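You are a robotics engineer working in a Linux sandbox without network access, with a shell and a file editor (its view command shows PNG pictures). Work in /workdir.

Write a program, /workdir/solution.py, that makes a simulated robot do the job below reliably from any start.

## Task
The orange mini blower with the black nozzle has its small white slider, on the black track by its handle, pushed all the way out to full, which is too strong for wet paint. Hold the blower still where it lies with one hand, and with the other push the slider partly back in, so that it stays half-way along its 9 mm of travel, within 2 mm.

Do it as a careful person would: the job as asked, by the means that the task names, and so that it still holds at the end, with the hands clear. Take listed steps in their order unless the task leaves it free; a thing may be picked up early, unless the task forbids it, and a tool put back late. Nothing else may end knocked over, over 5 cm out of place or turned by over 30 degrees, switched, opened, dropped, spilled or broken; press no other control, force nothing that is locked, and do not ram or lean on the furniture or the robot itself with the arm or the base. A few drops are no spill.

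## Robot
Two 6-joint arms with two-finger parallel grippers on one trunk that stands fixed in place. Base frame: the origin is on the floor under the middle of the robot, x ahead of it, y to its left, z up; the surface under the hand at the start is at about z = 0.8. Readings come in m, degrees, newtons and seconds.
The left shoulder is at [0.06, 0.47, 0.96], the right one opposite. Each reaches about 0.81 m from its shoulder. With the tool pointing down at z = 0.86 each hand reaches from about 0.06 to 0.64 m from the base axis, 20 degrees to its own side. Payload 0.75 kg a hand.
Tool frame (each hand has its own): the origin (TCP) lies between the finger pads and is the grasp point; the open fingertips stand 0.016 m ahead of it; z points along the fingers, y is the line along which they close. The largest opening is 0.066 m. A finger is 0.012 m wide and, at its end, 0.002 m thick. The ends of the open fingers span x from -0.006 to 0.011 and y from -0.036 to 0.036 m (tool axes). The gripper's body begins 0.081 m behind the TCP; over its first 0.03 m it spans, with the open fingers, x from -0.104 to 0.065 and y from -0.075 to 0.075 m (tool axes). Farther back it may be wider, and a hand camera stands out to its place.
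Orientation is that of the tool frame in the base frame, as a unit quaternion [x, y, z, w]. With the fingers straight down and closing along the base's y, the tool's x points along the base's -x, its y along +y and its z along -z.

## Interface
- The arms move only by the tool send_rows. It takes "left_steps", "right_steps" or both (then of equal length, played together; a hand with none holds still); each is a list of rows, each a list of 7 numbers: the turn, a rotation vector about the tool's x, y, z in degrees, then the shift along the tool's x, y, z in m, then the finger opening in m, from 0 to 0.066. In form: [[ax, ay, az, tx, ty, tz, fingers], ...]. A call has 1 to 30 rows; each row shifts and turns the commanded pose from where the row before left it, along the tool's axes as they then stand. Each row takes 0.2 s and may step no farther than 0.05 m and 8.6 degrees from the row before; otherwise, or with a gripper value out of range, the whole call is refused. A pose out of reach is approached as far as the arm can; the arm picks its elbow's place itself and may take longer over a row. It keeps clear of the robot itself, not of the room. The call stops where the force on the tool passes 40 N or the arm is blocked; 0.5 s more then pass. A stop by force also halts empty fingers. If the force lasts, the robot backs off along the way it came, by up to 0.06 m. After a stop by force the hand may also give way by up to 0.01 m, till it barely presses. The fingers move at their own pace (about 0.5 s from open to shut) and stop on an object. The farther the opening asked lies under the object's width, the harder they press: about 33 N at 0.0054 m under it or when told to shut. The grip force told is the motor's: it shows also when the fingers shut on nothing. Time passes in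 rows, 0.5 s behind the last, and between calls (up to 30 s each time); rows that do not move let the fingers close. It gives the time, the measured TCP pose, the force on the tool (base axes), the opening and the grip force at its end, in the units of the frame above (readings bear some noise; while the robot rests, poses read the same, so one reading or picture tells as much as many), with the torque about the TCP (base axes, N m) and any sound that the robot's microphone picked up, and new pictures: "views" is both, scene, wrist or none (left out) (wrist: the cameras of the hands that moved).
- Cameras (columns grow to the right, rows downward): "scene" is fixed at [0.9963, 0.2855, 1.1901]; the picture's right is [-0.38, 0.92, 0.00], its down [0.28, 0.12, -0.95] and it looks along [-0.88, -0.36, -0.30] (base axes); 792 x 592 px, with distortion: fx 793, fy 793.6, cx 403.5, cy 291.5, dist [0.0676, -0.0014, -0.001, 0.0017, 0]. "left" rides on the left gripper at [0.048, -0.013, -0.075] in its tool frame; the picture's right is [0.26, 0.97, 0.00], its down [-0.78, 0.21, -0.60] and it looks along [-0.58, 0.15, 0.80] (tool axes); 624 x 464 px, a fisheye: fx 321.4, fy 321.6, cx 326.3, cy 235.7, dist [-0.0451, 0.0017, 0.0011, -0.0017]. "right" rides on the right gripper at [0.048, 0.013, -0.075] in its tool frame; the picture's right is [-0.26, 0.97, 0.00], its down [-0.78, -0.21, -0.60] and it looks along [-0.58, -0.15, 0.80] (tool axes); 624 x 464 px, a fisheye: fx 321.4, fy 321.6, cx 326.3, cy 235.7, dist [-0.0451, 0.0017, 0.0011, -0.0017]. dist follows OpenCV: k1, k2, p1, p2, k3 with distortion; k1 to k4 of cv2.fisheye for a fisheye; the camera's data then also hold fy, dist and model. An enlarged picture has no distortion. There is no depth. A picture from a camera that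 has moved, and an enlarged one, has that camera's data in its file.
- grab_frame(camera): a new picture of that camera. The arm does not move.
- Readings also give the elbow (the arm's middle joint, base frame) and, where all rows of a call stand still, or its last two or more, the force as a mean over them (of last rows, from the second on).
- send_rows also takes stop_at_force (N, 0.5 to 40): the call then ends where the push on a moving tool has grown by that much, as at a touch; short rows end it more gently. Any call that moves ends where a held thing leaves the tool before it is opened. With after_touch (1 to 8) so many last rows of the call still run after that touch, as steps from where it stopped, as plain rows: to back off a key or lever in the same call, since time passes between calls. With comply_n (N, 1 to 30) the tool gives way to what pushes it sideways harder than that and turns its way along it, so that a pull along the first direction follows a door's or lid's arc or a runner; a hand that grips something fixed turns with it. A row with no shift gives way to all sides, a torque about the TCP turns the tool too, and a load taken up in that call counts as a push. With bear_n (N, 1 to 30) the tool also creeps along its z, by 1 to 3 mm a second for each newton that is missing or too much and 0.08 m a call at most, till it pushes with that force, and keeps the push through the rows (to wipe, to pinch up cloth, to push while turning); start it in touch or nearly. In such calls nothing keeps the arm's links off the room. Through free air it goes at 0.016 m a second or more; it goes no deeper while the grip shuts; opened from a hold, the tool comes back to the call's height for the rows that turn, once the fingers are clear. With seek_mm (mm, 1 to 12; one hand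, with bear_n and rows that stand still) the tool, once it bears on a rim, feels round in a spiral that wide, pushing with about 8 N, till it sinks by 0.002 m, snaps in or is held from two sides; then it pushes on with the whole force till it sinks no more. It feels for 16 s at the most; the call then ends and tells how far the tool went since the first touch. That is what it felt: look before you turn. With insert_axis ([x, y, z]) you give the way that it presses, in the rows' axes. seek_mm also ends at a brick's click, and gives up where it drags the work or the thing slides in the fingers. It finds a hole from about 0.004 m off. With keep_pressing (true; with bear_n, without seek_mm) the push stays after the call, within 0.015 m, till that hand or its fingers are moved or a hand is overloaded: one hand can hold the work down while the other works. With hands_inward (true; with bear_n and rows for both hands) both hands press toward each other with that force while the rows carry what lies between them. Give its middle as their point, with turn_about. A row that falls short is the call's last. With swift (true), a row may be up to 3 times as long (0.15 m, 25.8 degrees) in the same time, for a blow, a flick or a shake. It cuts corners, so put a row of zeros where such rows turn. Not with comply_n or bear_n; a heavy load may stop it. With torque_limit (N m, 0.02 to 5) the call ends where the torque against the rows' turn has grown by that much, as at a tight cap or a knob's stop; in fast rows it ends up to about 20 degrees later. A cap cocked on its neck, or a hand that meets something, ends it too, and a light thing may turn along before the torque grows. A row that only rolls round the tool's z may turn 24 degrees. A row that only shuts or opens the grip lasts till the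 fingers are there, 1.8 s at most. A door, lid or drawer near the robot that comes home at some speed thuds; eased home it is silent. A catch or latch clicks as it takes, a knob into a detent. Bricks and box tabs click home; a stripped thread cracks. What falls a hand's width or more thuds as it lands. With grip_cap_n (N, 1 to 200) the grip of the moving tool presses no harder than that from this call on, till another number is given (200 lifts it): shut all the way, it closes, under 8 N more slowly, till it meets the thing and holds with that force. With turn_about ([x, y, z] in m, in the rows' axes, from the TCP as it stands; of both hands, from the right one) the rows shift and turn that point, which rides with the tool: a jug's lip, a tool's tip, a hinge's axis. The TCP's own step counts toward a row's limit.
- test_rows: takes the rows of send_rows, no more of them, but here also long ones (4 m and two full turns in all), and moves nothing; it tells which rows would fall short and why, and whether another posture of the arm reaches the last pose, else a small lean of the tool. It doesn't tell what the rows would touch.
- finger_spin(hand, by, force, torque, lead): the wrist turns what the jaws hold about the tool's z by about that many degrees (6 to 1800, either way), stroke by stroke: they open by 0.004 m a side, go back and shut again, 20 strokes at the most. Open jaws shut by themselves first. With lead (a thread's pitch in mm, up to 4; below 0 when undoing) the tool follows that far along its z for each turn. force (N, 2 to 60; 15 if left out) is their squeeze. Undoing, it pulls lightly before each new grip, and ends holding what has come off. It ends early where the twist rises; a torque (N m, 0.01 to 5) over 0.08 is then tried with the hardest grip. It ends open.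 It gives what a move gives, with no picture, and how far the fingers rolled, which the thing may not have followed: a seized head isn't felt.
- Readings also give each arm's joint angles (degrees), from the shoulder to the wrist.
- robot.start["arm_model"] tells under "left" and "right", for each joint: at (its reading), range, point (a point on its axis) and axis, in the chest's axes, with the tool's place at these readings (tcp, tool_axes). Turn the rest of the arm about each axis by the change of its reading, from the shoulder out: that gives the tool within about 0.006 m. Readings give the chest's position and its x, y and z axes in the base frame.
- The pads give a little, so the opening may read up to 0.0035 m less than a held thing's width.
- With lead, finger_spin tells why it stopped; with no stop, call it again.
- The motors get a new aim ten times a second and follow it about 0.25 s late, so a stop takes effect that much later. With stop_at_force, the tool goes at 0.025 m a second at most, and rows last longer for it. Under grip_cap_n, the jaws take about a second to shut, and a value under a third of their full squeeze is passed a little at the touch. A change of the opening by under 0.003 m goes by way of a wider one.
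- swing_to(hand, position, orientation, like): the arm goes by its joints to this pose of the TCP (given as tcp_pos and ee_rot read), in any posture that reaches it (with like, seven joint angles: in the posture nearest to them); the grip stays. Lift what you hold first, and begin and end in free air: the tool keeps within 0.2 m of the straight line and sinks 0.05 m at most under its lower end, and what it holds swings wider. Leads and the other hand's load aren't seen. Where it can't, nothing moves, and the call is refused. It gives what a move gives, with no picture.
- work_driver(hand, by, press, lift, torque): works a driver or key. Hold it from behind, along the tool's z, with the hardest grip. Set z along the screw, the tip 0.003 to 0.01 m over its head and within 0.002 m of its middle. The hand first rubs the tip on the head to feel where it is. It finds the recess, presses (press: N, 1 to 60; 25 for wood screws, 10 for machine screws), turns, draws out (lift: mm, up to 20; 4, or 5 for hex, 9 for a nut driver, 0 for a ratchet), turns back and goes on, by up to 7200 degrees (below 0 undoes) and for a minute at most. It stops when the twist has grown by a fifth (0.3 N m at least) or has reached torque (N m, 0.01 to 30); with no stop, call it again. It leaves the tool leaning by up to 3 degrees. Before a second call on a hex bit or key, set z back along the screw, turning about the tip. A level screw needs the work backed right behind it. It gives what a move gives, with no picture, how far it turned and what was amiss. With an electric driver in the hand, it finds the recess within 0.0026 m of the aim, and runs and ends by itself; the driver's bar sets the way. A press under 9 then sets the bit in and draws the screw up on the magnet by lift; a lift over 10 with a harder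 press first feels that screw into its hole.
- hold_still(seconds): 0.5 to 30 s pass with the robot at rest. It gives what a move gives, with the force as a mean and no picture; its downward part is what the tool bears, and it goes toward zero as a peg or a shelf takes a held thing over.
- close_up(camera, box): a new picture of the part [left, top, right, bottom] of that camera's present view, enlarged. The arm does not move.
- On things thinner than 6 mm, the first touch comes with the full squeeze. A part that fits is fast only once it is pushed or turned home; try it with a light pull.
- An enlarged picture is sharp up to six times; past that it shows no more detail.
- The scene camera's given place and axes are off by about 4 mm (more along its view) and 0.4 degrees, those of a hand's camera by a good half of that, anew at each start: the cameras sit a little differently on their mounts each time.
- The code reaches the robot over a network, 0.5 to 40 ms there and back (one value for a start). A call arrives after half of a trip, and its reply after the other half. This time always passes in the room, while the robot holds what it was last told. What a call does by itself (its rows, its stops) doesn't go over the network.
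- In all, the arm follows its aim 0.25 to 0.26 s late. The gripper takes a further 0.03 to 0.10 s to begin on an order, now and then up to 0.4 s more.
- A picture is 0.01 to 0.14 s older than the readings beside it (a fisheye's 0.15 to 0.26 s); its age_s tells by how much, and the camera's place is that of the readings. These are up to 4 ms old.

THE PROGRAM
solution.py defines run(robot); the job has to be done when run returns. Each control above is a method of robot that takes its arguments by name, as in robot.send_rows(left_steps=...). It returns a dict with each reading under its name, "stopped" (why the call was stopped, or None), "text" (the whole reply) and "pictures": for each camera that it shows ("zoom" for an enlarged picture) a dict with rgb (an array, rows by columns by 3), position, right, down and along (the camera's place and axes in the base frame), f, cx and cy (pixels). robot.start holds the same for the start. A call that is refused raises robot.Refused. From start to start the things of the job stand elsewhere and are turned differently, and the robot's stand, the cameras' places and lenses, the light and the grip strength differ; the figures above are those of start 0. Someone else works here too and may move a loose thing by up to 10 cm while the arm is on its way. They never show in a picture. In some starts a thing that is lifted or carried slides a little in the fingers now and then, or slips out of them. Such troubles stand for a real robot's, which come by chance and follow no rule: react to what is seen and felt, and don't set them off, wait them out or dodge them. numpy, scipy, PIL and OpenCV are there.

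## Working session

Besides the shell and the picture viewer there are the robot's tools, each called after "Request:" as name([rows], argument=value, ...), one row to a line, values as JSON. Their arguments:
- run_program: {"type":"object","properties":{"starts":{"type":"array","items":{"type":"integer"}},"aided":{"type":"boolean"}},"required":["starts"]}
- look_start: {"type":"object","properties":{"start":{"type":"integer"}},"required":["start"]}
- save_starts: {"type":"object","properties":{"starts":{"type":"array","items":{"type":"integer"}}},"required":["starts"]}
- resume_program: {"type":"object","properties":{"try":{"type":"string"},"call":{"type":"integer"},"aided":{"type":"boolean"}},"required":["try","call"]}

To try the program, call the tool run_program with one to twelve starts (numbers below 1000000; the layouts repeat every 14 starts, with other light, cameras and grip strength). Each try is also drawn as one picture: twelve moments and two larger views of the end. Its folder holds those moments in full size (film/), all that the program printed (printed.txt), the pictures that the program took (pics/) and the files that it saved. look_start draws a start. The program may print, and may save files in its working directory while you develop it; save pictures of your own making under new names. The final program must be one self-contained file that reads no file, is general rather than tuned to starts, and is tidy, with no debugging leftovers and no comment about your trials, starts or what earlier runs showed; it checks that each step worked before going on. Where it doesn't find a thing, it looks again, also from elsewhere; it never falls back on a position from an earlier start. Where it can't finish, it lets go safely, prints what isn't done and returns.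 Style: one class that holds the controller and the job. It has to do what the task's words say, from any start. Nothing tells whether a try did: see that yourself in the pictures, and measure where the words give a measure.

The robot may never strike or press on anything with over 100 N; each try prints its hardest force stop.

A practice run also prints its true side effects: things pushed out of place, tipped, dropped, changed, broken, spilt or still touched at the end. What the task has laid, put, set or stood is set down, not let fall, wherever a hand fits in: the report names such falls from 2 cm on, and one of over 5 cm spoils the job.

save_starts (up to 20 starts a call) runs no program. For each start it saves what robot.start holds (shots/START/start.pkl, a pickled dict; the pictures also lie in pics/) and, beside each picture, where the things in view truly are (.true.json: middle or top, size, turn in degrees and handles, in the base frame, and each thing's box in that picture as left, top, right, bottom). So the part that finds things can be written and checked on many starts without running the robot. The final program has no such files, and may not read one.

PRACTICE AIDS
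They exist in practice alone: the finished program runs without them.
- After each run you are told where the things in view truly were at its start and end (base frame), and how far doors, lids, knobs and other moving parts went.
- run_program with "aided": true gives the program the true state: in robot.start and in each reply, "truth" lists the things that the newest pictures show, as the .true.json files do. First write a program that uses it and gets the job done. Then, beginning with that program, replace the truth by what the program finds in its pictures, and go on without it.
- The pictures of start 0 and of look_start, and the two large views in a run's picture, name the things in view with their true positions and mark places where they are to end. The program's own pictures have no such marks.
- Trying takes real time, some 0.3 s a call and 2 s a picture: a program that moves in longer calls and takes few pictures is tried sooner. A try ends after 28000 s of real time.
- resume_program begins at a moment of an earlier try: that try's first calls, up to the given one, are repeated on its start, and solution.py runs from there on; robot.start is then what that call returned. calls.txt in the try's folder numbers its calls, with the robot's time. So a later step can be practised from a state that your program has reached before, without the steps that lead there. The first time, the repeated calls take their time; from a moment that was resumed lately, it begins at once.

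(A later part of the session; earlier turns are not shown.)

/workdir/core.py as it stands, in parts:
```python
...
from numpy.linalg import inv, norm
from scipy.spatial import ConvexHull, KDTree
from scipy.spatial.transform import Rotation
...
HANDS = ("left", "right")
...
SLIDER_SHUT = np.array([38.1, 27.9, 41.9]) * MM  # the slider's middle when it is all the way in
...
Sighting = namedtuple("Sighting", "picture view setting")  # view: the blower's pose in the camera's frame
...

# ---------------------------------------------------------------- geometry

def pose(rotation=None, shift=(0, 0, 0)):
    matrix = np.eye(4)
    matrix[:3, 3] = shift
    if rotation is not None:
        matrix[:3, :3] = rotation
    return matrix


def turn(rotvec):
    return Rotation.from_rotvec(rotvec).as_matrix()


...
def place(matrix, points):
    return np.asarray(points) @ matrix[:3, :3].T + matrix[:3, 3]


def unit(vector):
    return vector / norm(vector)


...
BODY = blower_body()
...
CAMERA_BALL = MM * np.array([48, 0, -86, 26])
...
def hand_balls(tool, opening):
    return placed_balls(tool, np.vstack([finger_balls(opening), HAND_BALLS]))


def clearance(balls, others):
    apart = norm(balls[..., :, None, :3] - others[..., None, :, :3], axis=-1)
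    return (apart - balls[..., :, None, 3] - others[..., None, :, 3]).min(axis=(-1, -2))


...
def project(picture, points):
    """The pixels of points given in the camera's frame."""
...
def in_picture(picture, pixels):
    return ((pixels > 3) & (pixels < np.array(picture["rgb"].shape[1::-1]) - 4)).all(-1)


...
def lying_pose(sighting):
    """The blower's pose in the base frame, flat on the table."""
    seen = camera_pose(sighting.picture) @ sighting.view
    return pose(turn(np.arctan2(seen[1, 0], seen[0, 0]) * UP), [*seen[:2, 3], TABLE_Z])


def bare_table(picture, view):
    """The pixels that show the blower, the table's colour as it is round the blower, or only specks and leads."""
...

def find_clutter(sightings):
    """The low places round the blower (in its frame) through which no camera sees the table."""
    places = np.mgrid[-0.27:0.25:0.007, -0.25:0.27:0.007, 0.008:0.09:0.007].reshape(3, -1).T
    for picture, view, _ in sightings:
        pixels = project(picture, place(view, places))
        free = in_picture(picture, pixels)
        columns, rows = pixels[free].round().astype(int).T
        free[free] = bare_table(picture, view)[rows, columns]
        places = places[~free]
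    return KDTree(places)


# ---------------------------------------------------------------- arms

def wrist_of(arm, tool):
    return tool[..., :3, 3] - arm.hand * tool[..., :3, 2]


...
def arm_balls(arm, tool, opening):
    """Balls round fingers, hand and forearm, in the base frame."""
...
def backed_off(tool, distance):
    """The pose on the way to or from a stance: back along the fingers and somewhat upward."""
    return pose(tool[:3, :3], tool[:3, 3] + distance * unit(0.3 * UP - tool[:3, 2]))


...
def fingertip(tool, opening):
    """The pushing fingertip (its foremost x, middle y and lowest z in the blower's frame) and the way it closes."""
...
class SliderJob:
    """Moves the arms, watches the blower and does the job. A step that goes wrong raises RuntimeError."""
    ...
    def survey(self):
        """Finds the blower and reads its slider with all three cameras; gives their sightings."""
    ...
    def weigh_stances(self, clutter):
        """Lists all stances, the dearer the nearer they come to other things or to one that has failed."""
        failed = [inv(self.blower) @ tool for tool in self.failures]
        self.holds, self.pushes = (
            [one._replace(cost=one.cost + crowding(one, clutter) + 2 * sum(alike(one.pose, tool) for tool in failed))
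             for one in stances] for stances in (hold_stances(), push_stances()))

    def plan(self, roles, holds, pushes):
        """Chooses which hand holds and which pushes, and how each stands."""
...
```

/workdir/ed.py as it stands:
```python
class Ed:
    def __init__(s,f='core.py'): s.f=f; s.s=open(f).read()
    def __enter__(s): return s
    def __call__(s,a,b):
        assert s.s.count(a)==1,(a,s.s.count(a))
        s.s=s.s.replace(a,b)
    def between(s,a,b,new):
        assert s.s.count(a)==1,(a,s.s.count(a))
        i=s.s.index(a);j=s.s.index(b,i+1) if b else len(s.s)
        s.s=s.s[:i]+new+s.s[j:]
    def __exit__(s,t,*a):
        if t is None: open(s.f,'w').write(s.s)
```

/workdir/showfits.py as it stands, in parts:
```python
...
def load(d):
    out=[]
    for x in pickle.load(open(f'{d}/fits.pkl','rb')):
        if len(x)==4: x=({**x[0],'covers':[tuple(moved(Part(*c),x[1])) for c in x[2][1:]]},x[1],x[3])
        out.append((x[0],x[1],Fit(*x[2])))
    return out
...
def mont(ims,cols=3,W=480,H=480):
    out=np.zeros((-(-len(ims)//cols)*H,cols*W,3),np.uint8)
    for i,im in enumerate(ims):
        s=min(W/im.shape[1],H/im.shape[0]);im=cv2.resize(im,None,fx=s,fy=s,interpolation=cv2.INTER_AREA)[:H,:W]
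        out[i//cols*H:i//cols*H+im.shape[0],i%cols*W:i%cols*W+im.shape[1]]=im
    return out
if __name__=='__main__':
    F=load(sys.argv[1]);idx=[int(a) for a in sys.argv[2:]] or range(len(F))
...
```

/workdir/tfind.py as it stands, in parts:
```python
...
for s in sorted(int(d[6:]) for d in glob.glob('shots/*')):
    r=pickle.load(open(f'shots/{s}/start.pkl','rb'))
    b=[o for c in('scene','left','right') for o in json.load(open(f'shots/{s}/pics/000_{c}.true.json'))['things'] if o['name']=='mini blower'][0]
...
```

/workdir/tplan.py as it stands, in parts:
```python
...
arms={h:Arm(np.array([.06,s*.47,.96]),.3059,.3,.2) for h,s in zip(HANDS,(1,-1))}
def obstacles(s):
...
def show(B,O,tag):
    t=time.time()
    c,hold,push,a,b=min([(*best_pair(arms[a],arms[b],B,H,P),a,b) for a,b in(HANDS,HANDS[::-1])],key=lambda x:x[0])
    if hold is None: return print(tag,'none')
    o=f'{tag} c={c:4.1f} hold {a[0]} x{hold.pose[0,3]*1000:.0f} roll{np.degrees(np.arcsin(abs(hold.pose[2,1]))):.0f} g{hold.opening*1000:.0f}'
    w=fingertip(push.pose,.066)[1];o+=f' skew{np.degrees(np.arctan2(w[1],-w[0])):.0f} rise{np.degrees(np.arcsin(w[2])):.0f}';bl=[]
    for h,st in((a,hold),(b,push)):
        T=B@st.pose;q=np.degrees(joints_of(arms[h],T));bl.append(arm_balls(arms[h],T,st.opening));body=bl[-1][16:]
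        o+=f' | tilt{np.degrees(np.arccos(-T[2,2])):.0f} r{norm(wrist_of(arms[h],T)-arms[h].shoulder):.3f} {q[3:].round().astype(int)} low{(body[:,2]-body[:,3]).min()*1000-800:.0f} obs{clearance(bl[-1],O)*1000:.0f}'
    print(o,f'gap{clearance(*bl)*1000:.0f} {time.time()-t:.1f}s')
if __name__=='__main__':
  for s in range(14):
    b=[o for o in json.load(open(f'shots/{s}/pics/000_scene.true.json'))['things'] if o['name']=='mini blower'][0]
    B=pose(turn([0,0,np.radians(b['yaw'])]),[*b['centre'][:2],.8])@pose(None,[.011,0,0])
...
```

```bash
cd /workdir && cat > tplan2.py <<'E'
from showfits import *
from tplan import obstacles
import json,time
class R: pass
def describe(j,O,Bt):
    h=j.stance[j.holder];w=fingertip(j.stance[j.pusher].pose,.066)[1]
    o=f'hold {j.holder[0]} x{h.pose[0,3]*1000:.0f} roll{np.degrees(np.arcsin(abs(h.pose[2,1]))):.0f} g{h.opening*1000:.0f} skew{np.degrees(np.arctan2(w[1],-w[0])):.0f} rise{np.degrees(np.arcsin(w[2])):.0f} sight{np.degrees(np.arcsin(unit(place(j.stance[j.pusher].pose, CAMERA_BALL[:3]) - SLIDER_SHUT)[2])):.0f}';bl=[]
    for k in (j.holder,j.pusher):
        st=j.stance[k];T=Bt@st.pose;bl.append(arm_balls(j.arms[k],T,st.opening));body=bl[-1][16:]
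        ob=min(clearance(hand_balls(Bt@backed_off(st.pose,d),st.opening),O) for d in (0,.0125,.025,.05))
        o+=f' | c{st.cost:.1f} tilt{np.degrees(np.arccos(-T[2,2])):.0f} r{norm(wrist_of(j.arms[k],T)-j.arms[k].shoulder):.3f} low{(body[:,2]-body[:,3]).min()*1000-800:.0f} obs{ob*1000:.0f}'
    return o+f' gap{clearance(*bl)*1000:.0f}'
if __name__=='__main__':
  ims=[]
  for d in sys.argv[1:]:
    s=int(d.split('start')[1])%14
    S=pickle.load(open(f'{d}/survey.pkl','rb'));S=[Sighting(*x) for x in (S.values() if isinstance(S,dict) else S) if x]
    r=R();r.start=pickle.load(open(f'shots/{s}/start.pkl','rb'));j=SliderJob(r)
    j.blower=B=lying_pose(S[0]);j.blower_for=dict.fromkeys(HANDS,B)
    b=[o for o in json.load(open(f'shots/{s}/pics/000_scene.true.json'))['things'] if o['name']=='mini blower'][0]
    Bt=pose(turn([0,0,np.radians(b['yaw'])]),[*b['centre'][:2],.8])@pose(None,[.011,0,0]);O=obstacles(s)
    t=time.time();C=find_clutter(S);j.weigh_stances(C);t1=time.time();j.plan([HANDS,HANDS[::-1]],j.holds,j.pushes)
    print(f'{s:2d}',describe(j,O,Bt),f'{t1-t:.1f}+{time.time()-t1:.1f}s')
    im=np.zeros((400,400,3),np.uint8);px=lambda P:np.int32((Bt[1::-1,3]-P[:,1::-1])*700+200)
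    P=place(Bt,C.data[np.argsort(C.data[:,2])])
    for q,z in zip(px(P),P[:,2]): cv2.circle(im,tuple(map(int,q)),3,(int(50+(z-.8)*2200),)*3,-1)
    for q in px(O): cv2.circle(im,tuple(map(int,q)),1,(255,0,0),-1)
    for p in BODY: cv2.polylines(im,[cv2.convexHull(px(place(Bt,p.points)))],True,(0,128,255))
    cv2.putText(im,str(s),(5,25),0,.8,(0,255,0),2);ims.append(im)
  cv2.imwrite('v/a.png',mont(ims,4,360,360))
E
python3 tplan2.py runs/009_start{14,15,16,17,18,19,7,8,9,11,12,13}
```

```text
864 1169 0.5630989074707031
 0 hold r x-74 roll0 g52 skew10 rise16 sight51 | c0.7 tilt32 r0.485 low48 obs46 | c0.5 tilt22 r0.501 low107 obs118 gap38 0.9+0.2s
 1 hold r x-73 roll8 g52 skew20 rise8 sight88 | c0.4 tilt18 r0.537 low83 obs29 | c0.8 tilt25 r0.516 low97 obs210 gap36 1.0+0.6s
 2 hold l x-83 roll40 g36 skew-10 rise16 sight75 | c3.9 tilt41 r0.579 low41 obs100 | c1.4 tilt43 r0.398 low60 obs88 gap29 1.0+1.1s
 3 hold l x-68 roll32 g40 skew-10 rise16 sight37 | c2.7 tilt35 r0.595 low51 obs156 | c0.9 tilt35 r0.569 low86 obs28 gap32 1.2+0.2s
 4 hold l x-69 roll24 g46 skew-10 rise16 sight81 | c0.9 tilt33 r0.523 low59 obs168 | c0.6 tilt29 r0.503 low97 obs81 gap36 1.0+0.2s
 5 hold l x-73 roll32 g40 skew0 rise16 sight72 | c1.4 tilt35 r0.569 low50 obs83 | c0.3 tilt18 r0.462 low115 obs92 gap39 0.9+0.4s
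 7 hold r x-84 roll16 g50 skew-20 rise16 sight72 | c1.1 tilt16 r0.498 low85 obs25 | c1.5 tilt43 r0.529 low59 obs141 gap32 1.3+0.4s
 8 hold l x-69 roll24 g46 skew-10 rise16 sight81 | c0.9 tilt33 r0.513 low59 obs183 | c0.6 tilt29 r0.490 low97 obs93 gap36 0.9+0.2s
 9 hold r x-58 roll8 g55 skew50 rise24 sight34 | c0.2 tilt8 r0.495 low89 obs44 | c4.7 tilt39 r0.570 low85 obs181 gap39 0.9+0.1s
11 hold r x-65 roll40 g38 skew20 rise16 sight43 | c3.0 tilt40 r0.508 low43 obs163 | c1.0 tilt29 r0.404 low97 obs161 gap33 1.0+1.2s
12 hold l x-84 roll24 g50 skew-20 rise16 sight37 | c5.9 tilt24 r0.562 low72 obs231 | c1.2 tilt35 r0.552 low86 obs81 gap32 1.0+0.4s
13 hold l x-65 roll40 g38 skew20 rise8 sight36 | c2.8 tilt40 r0.574 low43 obs140 | c1.0 tilt33 r0.336 low84 obs136 gap41 1.0+0.3s
```

View /workdir/v/a.png

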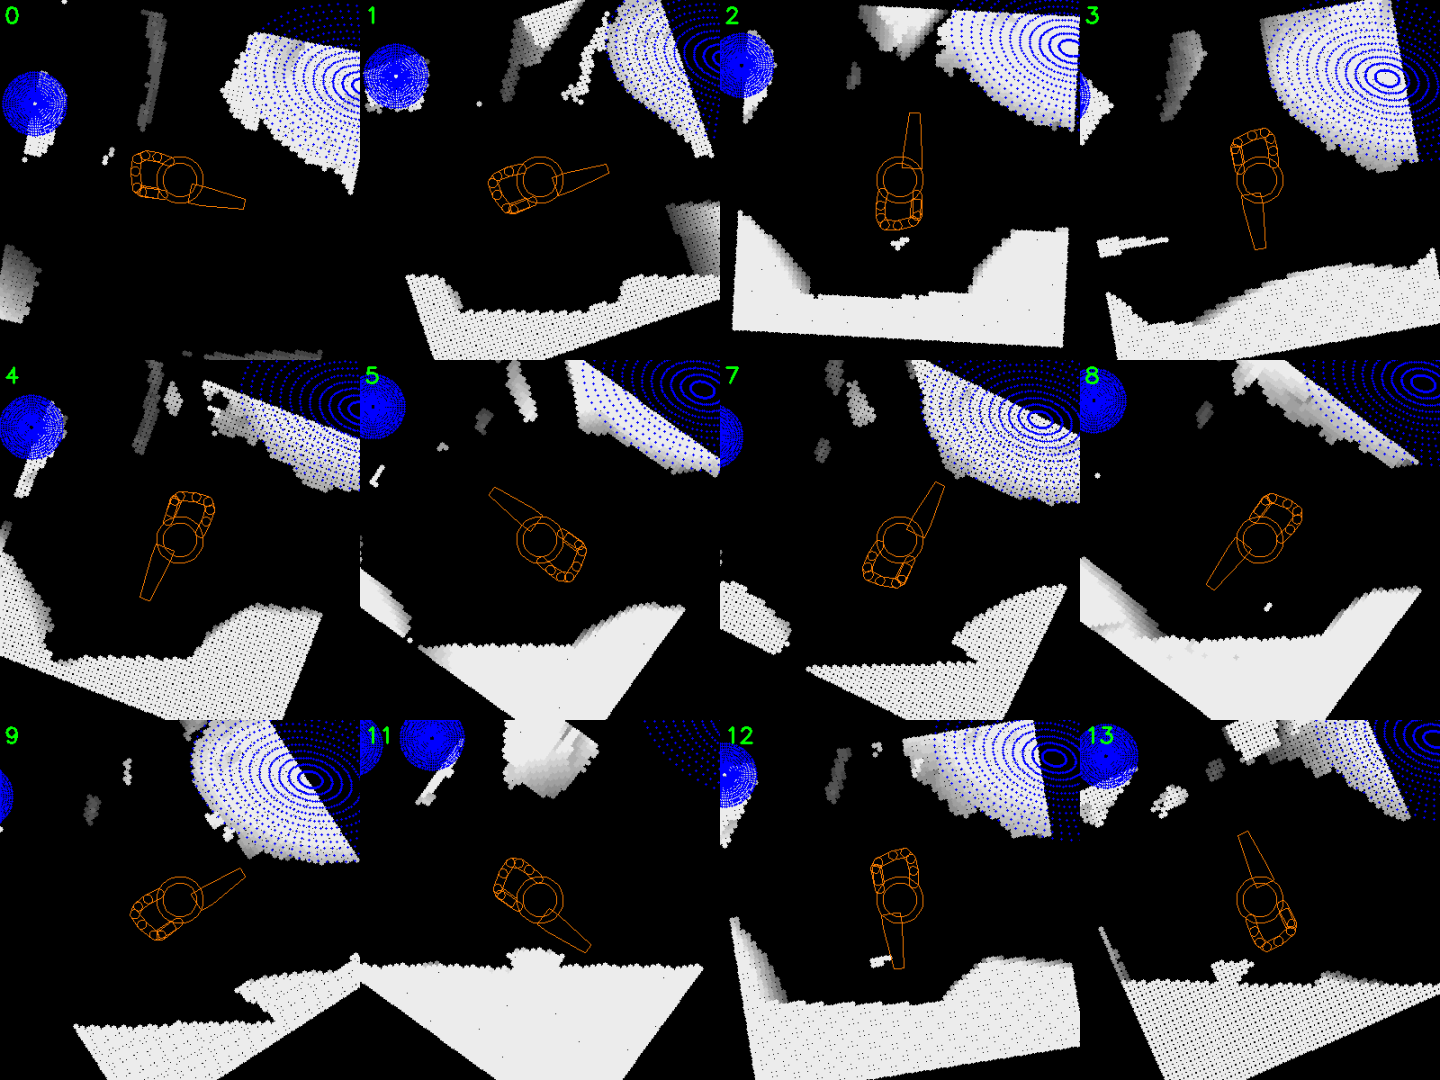

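```bash
cd /workdir && python3 - <<'E'
from ed import Ed
with Ed() as rep:
    rep('from scipy.spatial import ConvexHull','from scipy import ndimage\nfrom scipy.spatial import ConvexHull')
    rep.between('def find_clutter','# ------------','''def find_clutter(sightings):
    """The low places round the blower (in its frame) where things may stand: no camera sees the table through them."""
    places = np.moveaxis(np.mgrid[-0.27:0.25:0.007, -0.25:0.27:0.007, 0.008:0.09:0.007], 0, -1)
    hidden = np.ones(places.shape[:3], bool)
    for picture, view, _ in sightings:
        pixels = project(picture, place(view, places[hidden]))
        free = in_picture(picture, pixels)
        columns, rows = pixels[free].round().astype(int).T
        free[free] = bare_table(picture, view)[rows, columns]
        hidden[hidden] = ~free
    lumps, _ = ndimage.label(hidden)
    return KDTree(places[hidden & np.isin(lumps, lumps[places[..., 2] < 0.045])])


''')
E
python3 tplan2.py runs/009_start{14,15,16,17,18,19,7,8,9,11,12,13}; cat core.py dev.py > solution.py
cat > summ.py <<'E'
import sys,glob,re
for d in sorted(glob.glob(f'runs/{sys.argv[1]}_start*'),key=lambda d:int(d.split('start')[1])):
    L=open(d+'/log.txt').read().splitlines()
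    q=[float(m) for l in L for m in re.findall(r' q ([0-9.]+)',l)]
    jm=[float(m) for l in L for m in re.findall(r'jump ([0-9.]+)',l)]
    print(d[5:],int(d.split('start')[1])%14,[l[10:] for l in L if l.startswith('plan')][-1:],'looks',sum(' miss ' in l for l in L),'minq',min(q),'jump',max(jm or [0]),'nosearch',sum('False' in l for l in L),' '.join(l.split()[1] for l in L if 'slider' in l))
E
```

```text
864 1169 0.6270689964294434
 0 hold r x-74 roll0 g52 skew10 rise16 sight51 | c0.7 tilt32 r0.485 low48 obs46 | c0.5 tilt22 r0.501 low107 obs118 gap38 1.0+0.3s
 1 hold r x-73 roll8 g52 skew20 rise8 sight88 | c0.4 tilt18 r0.537 low83 obs29 | c0.8 tilt25 r0.516 low97 obs210 gap36 1.1+0.6s
 2 hold r x-72 roll24 g50 skew-20 rise16 sight37 | c0.7 tilt25 r0.551 low69 obs25 | c1.2 tilt35 r0.512 low86 obs182 gap35 1.0+0.4s
 3 hold l x-79 roll40 g36 skew0 rise16 sight38 | c4.0 tilt41 r0.573 low41 obs168 | c0.8 tilt35 r0.550 low86 obs35 gap34 1.3+0.2s
 4 hold l x-69 roll24 g46 skew-10 rise16 sight81 | c0.9 tilt33 r0.523 low59 obs168 | c0.6 tilt29 r0.503 low97 obs81 gap36 1.0+0.2s
 5 hold l x-73 roll32 g40 skew0 rise16 sight72 | c1.4 tilt35 r0.569 low50 obs83 | c0.3 tilt18 r0.462 low115 obs92 gap39 1.0+0.4s
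 7 hold r x-84 roll16 g50 skew-20 rise16 sight72 | c1.1 tilt16 r0.498 low85 obs25 | c1.5 tilt43 r0.529 low59 obs141 gap32 1.3+0.4s
 8 hold l x-69 roll24 g46 skew-10 rise16 sight81 | c0.9 tilt33 r0.513 low59 obs183 | c0.6 tilt29 r0.490 low97 obs93 gap36 1.0+0.2s
 9 hold r x-59 roll0 g55 skew50 rise24 sight34 | c0.1 tilt8 r0.467 low95 obs35 | c4.7 tilt39 r0.570 low85 obs181 gap39 1.0+0.1s
11 hold r x-65 roll40 g38 skew20 rise16 sight43 | c3.0 tilt40 r0.508 low43 obs163 | c1.0 tilt29 r0.404 low97 obs161 gap33 1.0+1.2s
12 hold l x-84 roll24 g50 skew-20 rise16 sight37 | c2.5 tilt24 r0.562 low72 obs231 | c1.2 tilt35 r0.552 low86 obs81 gap32 1.0+0.5s
13 hold l x-71 roll40 g38 skew20 rise8 sight84 | c2.8 tilt40 r0.575 low43 obs89 | c0.7 tilt18 r0.362 low115 obs146 gap44 1.0+0.3s
```

Request:
run_program(starts=[7,11,13,2,3,12])

```text
start 7: the program ran to its end; ended at 91 s after 73 calls; force stops 0; side effects: none; picture: runs/010_start7/film.png
truly, at the start (base frame, m): mini blower middle [0.441, -0.1, 0.824], turned 154.0 degrees; blower switch middle [0.377, -0.1, 0.843], slid to 0.009 (shut 0.0, open 0.009); yoghurt pot middle [0.557, -0.327, 0.83], turned 170.0 degrees; oval painting middle [0.622, -0.318, 0.863], turned -105.0 degrees; blower cord middle [0.473, 0.207, 0.807]; yoghurt pot middle [0.656, -0.216, 0.83], turned -70.0 degrees; wet coaster middle [0.595, 0.205, 0.863], turned 110.0 degrees; spare paint cup middle [0.557, -0.589, 0.824], turned -90.0 degrees; yoghurt pot middle [0.595, 0.205, 0.83], turned 30.0 degrees; cup of white paint middle [0.628, -0.586, 0.824], turned -50.0 degrees; mouth tube middle [0.621, 0.022, 0.811], turned -86.0 degrees; wet coaster middle [0.585, 0.335, 0.863], turned 70.0 degrees
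truly, at the end (base frame, m): mini blower middle [0.44, -0.101, 0.824], turned 154.0 degrees; blower switch middle [0.38, -0.101, 0.843], slid to 0.0049 (shut 0.0, open 0.009); blower cord middle [0.473, 0.207, 0.807]; yoghurt pot middle [0.557, -0.327, 0.83], turned 170.0 degrees; wet coaster middle [0.595, 0.205, 0.863], turned 110.0 degrees; yoghurt pot middle [0.595, 0.205, 0.83], turned 30.0 degrees; oval painting middle [0.622, -0.318, 0.863], turned -105.0 degrees; wet coaster middle [0.585, 0.335, 0.863], turned 70.0 degrees; yoghurt pot middle [0.656, -0.216, 0.83], turned -70.0 degrees; yoghurt pot middle [0.585, 0.335, 0.83], turned 30.0 degrees; mouth tube middle [0.621, 0.022, 0.811], turned -86.0 degrees
truly, parts that move: blower switch slides from 0 (shut) to 9 (open) mm: 9 at the start, 4.9 to 9 on the way, 4.9 at the end
Done: the slider is 4.9 mm out; half-way is 4.5 mm.

start 11: the program ran to its end; ended at 82 s after 75 calls; force stops 0; side effects: none; picture: runs/010_start11/film.png
truly, at the start (base frame, m): mini blower middle [0.332, 0.024, 0.824], turned 54.0 degrees; blower switch middle [0.345, 0.087, 0.843], slid to 0.009 (shut 0.0, open 0.009); blower cord middle [0.47, 0.191, 0.806]; wet coaster middle [0.595, 0.205, 0.863], turned 110.0 degrees; wet coaster middle [0.585, 0.335, 0.863], turned 70.0 degrees; yoghurt pot middle [0.595, 0.205, 0.83], turned 30.0 degrees; yoghurt pot middle [0.585, 0.335, 0.83], turned 30.0 degrees; yoghurt pot middle [0.557, -0.328, 0.83], turned 170.0 degrees; mouth tube middle [0.621, 0.021, 0.811], turned -86.0 degrees
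truly, at the end (base frame, m): mini blower middle [0.333, 0.025, 0.824], turned 56.0 degrees; blower switch middle [0.341, 0.085, 0.843], slid to 0.0049 (shut 0.0, open 0.009); blower cord middle [0.47, 0.191, 0.806]; wet coaster middle [0.595, 0.205, 0.863], turned 110.0 degrees; yoghurt pot middle [0.595, 0.205, 0.83], turned 30.0 degrees; wet coaster middle [0.585, 0.335, 0.863], turned 70.0 degrees; yoghurt pot middle [0.557, -0.328, 0.83], turned 170.0 degrees; yoghurt pot middle [0.585, 0.335, 0.83], turned 30.0 degrees; oval painting middle [0.622, -0.318, 0.863], turned -105.0 degrees; yoghurt pot middle [0.656, -0.216, 0.83], turned -70.0 degrees; mouth tube middle [0.621, 0.021, 0.811], turned -86.0 degrees; blower plug middle [0.532, 0.54, 0.845], turned -90.0 degrees
truly, parts that move: blower switch slides from 0 (shut) to 9 (open) mm: 9 at the start, 4.9 to 9 on the way, 4.9 at the end
Done: the slider is 4.9 mm out; half-way is 4.5 mm.

start 13: the program ran to its end; ended at 91 s after 71 calls; force stops 0; side effects: none; picture: runs/010_start13/film.png
truly, at the start (base frame, m): mini blower middle [0.377, -0.136, 0.824], turned -156.0 degrees; blower switch middle [0.335, -0.184, 0.843], slid to 0.009 (shut 0.0, open 0.009); blower cord middle [0.45, 0.066, 0.807]; yoghurt pot middle [0.557, -0.428, 0.83], turned 170.0 degrees; wet coaster middle [0.595, 0.105, 0.863], turned 110.0 degrees; yoghurt pot middle [0.595, 0.105, 0.83], turned 30.0 degrees; oval painting middle [0.622, -0.418, 0.863], turned -105.0 degrees; mouth tube middle [0.621, -0.079, 0.811], turned -86.0 degrees; wet coaster middle [0.585, 0.235, 0.863], turned 70.0 degrees; yoghurt pot middle [0.585, 0.235, 0.83], turned 30.0 degrees; yoghurt pot middle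 [0.656, -0.316, 0.83], turned -70.0 degrees
truly, at the end (base frame, m): mini blower middle [0.376, -0.135, 0.824], turned -155.0 degrees; blower switch middle [0.339, -0.182, 0.843], slid to 0.0043 (shut 0.0, open 0.009); blower cord middle [0.449, 0.066, 0.807]; wet coaster middle [0.595, 0.105, 0.863], turned 110.0 degrees; wet coaster middle [0.585, 0.235, 0.863], turned 70.0 degrees; yoghurt pot middle [0.595, 0.105, 0.83], turned 30.0 degrees; yoghurt pot middle [0.585, 0.235, 0.83], turned 30.0 degrees; yoghurt pot middle [0.557, -0.428, 0.83], turned 170.0 degrees; oval painting middle [0.622, -0.418, 0.863], turned -105.0 degrees; mouth tube middle [0.621, -0.079, 0.811], turned -86.0 degrees; yoghurt pot middle [0.656, -0.316, 0.83], turned -70.0 degrees; blower plug middle [0.532, 0.44, 0.845], turned -90.0 degrees
truly, parts that move: blower switch slides from 0 (shut) to 9 (open) mm: 9 at the start, 4.3 to 9 on the way, 4.3 at the end
Done: the slider is 4.3 mm out; half-way is 4.5 mm.

start 2: the program ran to its end; ended at 82 s after 71 calls; force stops 0; side effects: none; picture: runs/010_start2/film.png
truly, at the start (base frame, m): mini blower middle [0.424, -0.047, 0.824], turned 177.0 degrees; blower switch middle [0.365, -0.072, 0.844], slid to 0.009 (shut 0.0, open 0.009); blower cord middle [0.452, 0.224, 0.807]; yoghurt pot middle [0.557, -0.328, 0.83], turned 170.0 degrees; oval painting middle [0.622, -0.318, 0.863], turned -105.0 degrees; wet coaster middle [0.595, 0.205, 0.863], turned 110.0 degrees; yoghurt pot middle [0.656, -0.216, 0.83], turned -70.0 degrees; yoghurt pot middle [0.595, 0.205, 0.83], turned 30.0 degrees; mouth tube middle [0.621, 0.021, 0.811], turned -86.0 degrees
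truly, at the end (base frame, m): mini blower middle [0.425, -0.048, 0.824], turned 177.0 degrees; blower switch middle [0.37, -0.072, 0.844], slid to 0.0041 (shut 0.0, open 0.009); blower cord middle [0.452, 0.224, 0.807]; wet coaster middle [0.595, 0.205, 0.863], turned 110.0 degrees; yoghurt pot middle [0.557, -0.328, 0.83], turned 170.0 degrees; yoghurt pot middle [0.595, 0.205, 0.83], turned 30.0 degrees; wet coaster middle [0.585, 0.335, 0.863], turned 70.0 degrees; oval painting middle [0.622, -0.318, 0.863], turned -105.0 degrees; yoghurt pot middle [0.585, 0.335, 0.83], turned 30.0 degrees; yoghurt pot middle [0.656, -0.216, 0.83], turned -70.0 degrees; mouth tube middle [0.621, 0.021, 0.811], turned -86.0 degrees
truly, parts that move: blower switch slides from 0 (shut) to 9 (open) mm: 9 at the start, 4.1 to 9 on the way, 4.1 at the end
Done: the slider is 4.0 mm out; half-way is 4.5 mm.

start 3: the program ran to its end; ended at 98 s after 79 calls; force stops 0; side effects: none; picture: runs/010_start3/film.png
truly, at the start (base frame, m): mini blower middle [0.45, -0.168, 0.824], turned 10.0 degrees; blower switch middle [0.503, -0.132, 0.843], slid to 0.009 (shut 0.0, open 0.009); yoghurt pot middle [0.557, -0.377, 0.83], turned 170.0 degrees; blower cord middle [0.506, 0.114, 0.809]; oval painting middle [0.622, -0.368, 0.863], turned -105.0 degrees; yoghurt pot middle [0.656, -0.266, 0.83], turned -70.0 degrees; wet coaster middle [0.595, 0.155, 0.863], turned 110.0 degrees; yoghurt pot middle [0.595, 0.155, 0.83], turned 30.0 degrees; mouth tube middle [0.621, -0.028, 0.811], turned -86.0 degrees; wet coaster middle [0.585, 0.285, 0.863], turned 70.0 degrees
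truly, at the end (base frame, m): mini blower middle [0.45, -0.169, 0.824], turned 8.0 degrees; blower switch middle [0.499, -0.135, 0.843], slid to 0.0043 (shut 0.0, open 0.009); blower cord middle [0.506, 0.114, 0.809]; wet coaster middle [0.595, 0.155, 0.863], turned 110.0 degrees; yoghurt pot middle [0.557, -0.377, 0.83], turned 170.0 degrees; yoghurt pot middle [0.595, 0.155, 0.83], turned 30.0 degrees; wet coaster middle [0.585, 0.285, 0.863], turned 70.0 degrees; oval painting middle [0.622, -0.368, 0.863], turned -105.0 degrees; yoghurt pot middle [0.585, 0.285, 0.83], turned 30.0 degrees; yoghurt pot middle [0.656, -0.266, 0.83], turned -70.0 degrees; mouth tube middle [0.621, -0.028, 0.811], turned -86.0 degrees; blower plug middle [0.532, 0.49, 0.845], turned -90.0 degrees
truly, parts that move: blower switch slides from 0 (shut) to 9 (open) mm: 9 at the start, 4.3 to 9 on the way, 4.3 at the end
Done: the slider is 4.3 mm out; half-way is 4.5 mm.

start 12: the program ran to its end; ended at 99 s after 87 calls; force stops 0; side effects: none; picture: runs/010_start12/film.png
truly, at the start (base frame, m): mini blower middle [0.386, -0.126, 0.824], turned 9.0 degrees; blower switch middle [0.44, -0.09, 0.843], slid to 0.009 (shut 0.0, open 0.009); blower cord middle [0.494, 0.107, 0.806]; wet coaster middle [0.595, 0.155, 0.863], turned 110.0 degrees; yoghurt pot middle [0.595, 0.155, 0.83], turned 30.0 degrees; wet coaster middle [0.585, 0.285, 0.863], turned 70.0 degrees; mouth tube middle [0.621, -0.029, 0.811], turned -86.0 degrees; yoghurt pot middle [0.585, 0.285, 0.83], turned 30.0 degrees; yoghurt pot middle [0.557, -0.378, 0.83], turned 170.0 degrees; oval painting middle [0.622, -0.368, 0.863], turned -105.0 degrees; yoghurt pot middle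 [0.656, -0.266, 0.83], turned -70.0 degrees
truly, at the end (base frame, m): mini blower middle [0.385, -0.127, 0.824], turned 6.0 degrees; blower switch middle [0.435, -0.094, 0.843], slid to 0.0042 (shut 0.0, open 0.009); blower cord middle [0.493, 0.107, 0.806]; wet coaster middle [0.595, 0.155, 0.863], turned 110.0 degrees; yoghurt pot middle [0.557, -0.378, 0.83], turned 170.0 degrees; yoghurt pot middle [0.595, 0.155, 0.83], turned 30.0 degrees; wet coaster middle [0.585, 0.285, 0.863], turned 70.0 degrees; yoghurt pot middle [0.585, 0.285, 0.83], turned 30.0 degrees; oval painting middle [0.622, -0.368, 0.863], turned -105.0 degrees; yoghurt pot middle [0.656, -0.266, 0.83], turned -70.0 degrees; mouth tube middle [0.621, -0.029, 0.811], turned -86.0 degrees; blower plug middle [0.532, 0.49, 0.845], turned -90.0 degrees
truly, parts that move: blower switch slides from 0 (shut) to 9 (open) mm: 9 at the start, 4.2 to 9 on the way, 4.2 at the end
Done: the slider is 4.3 mm out; half-way is 4.5 mm.
```

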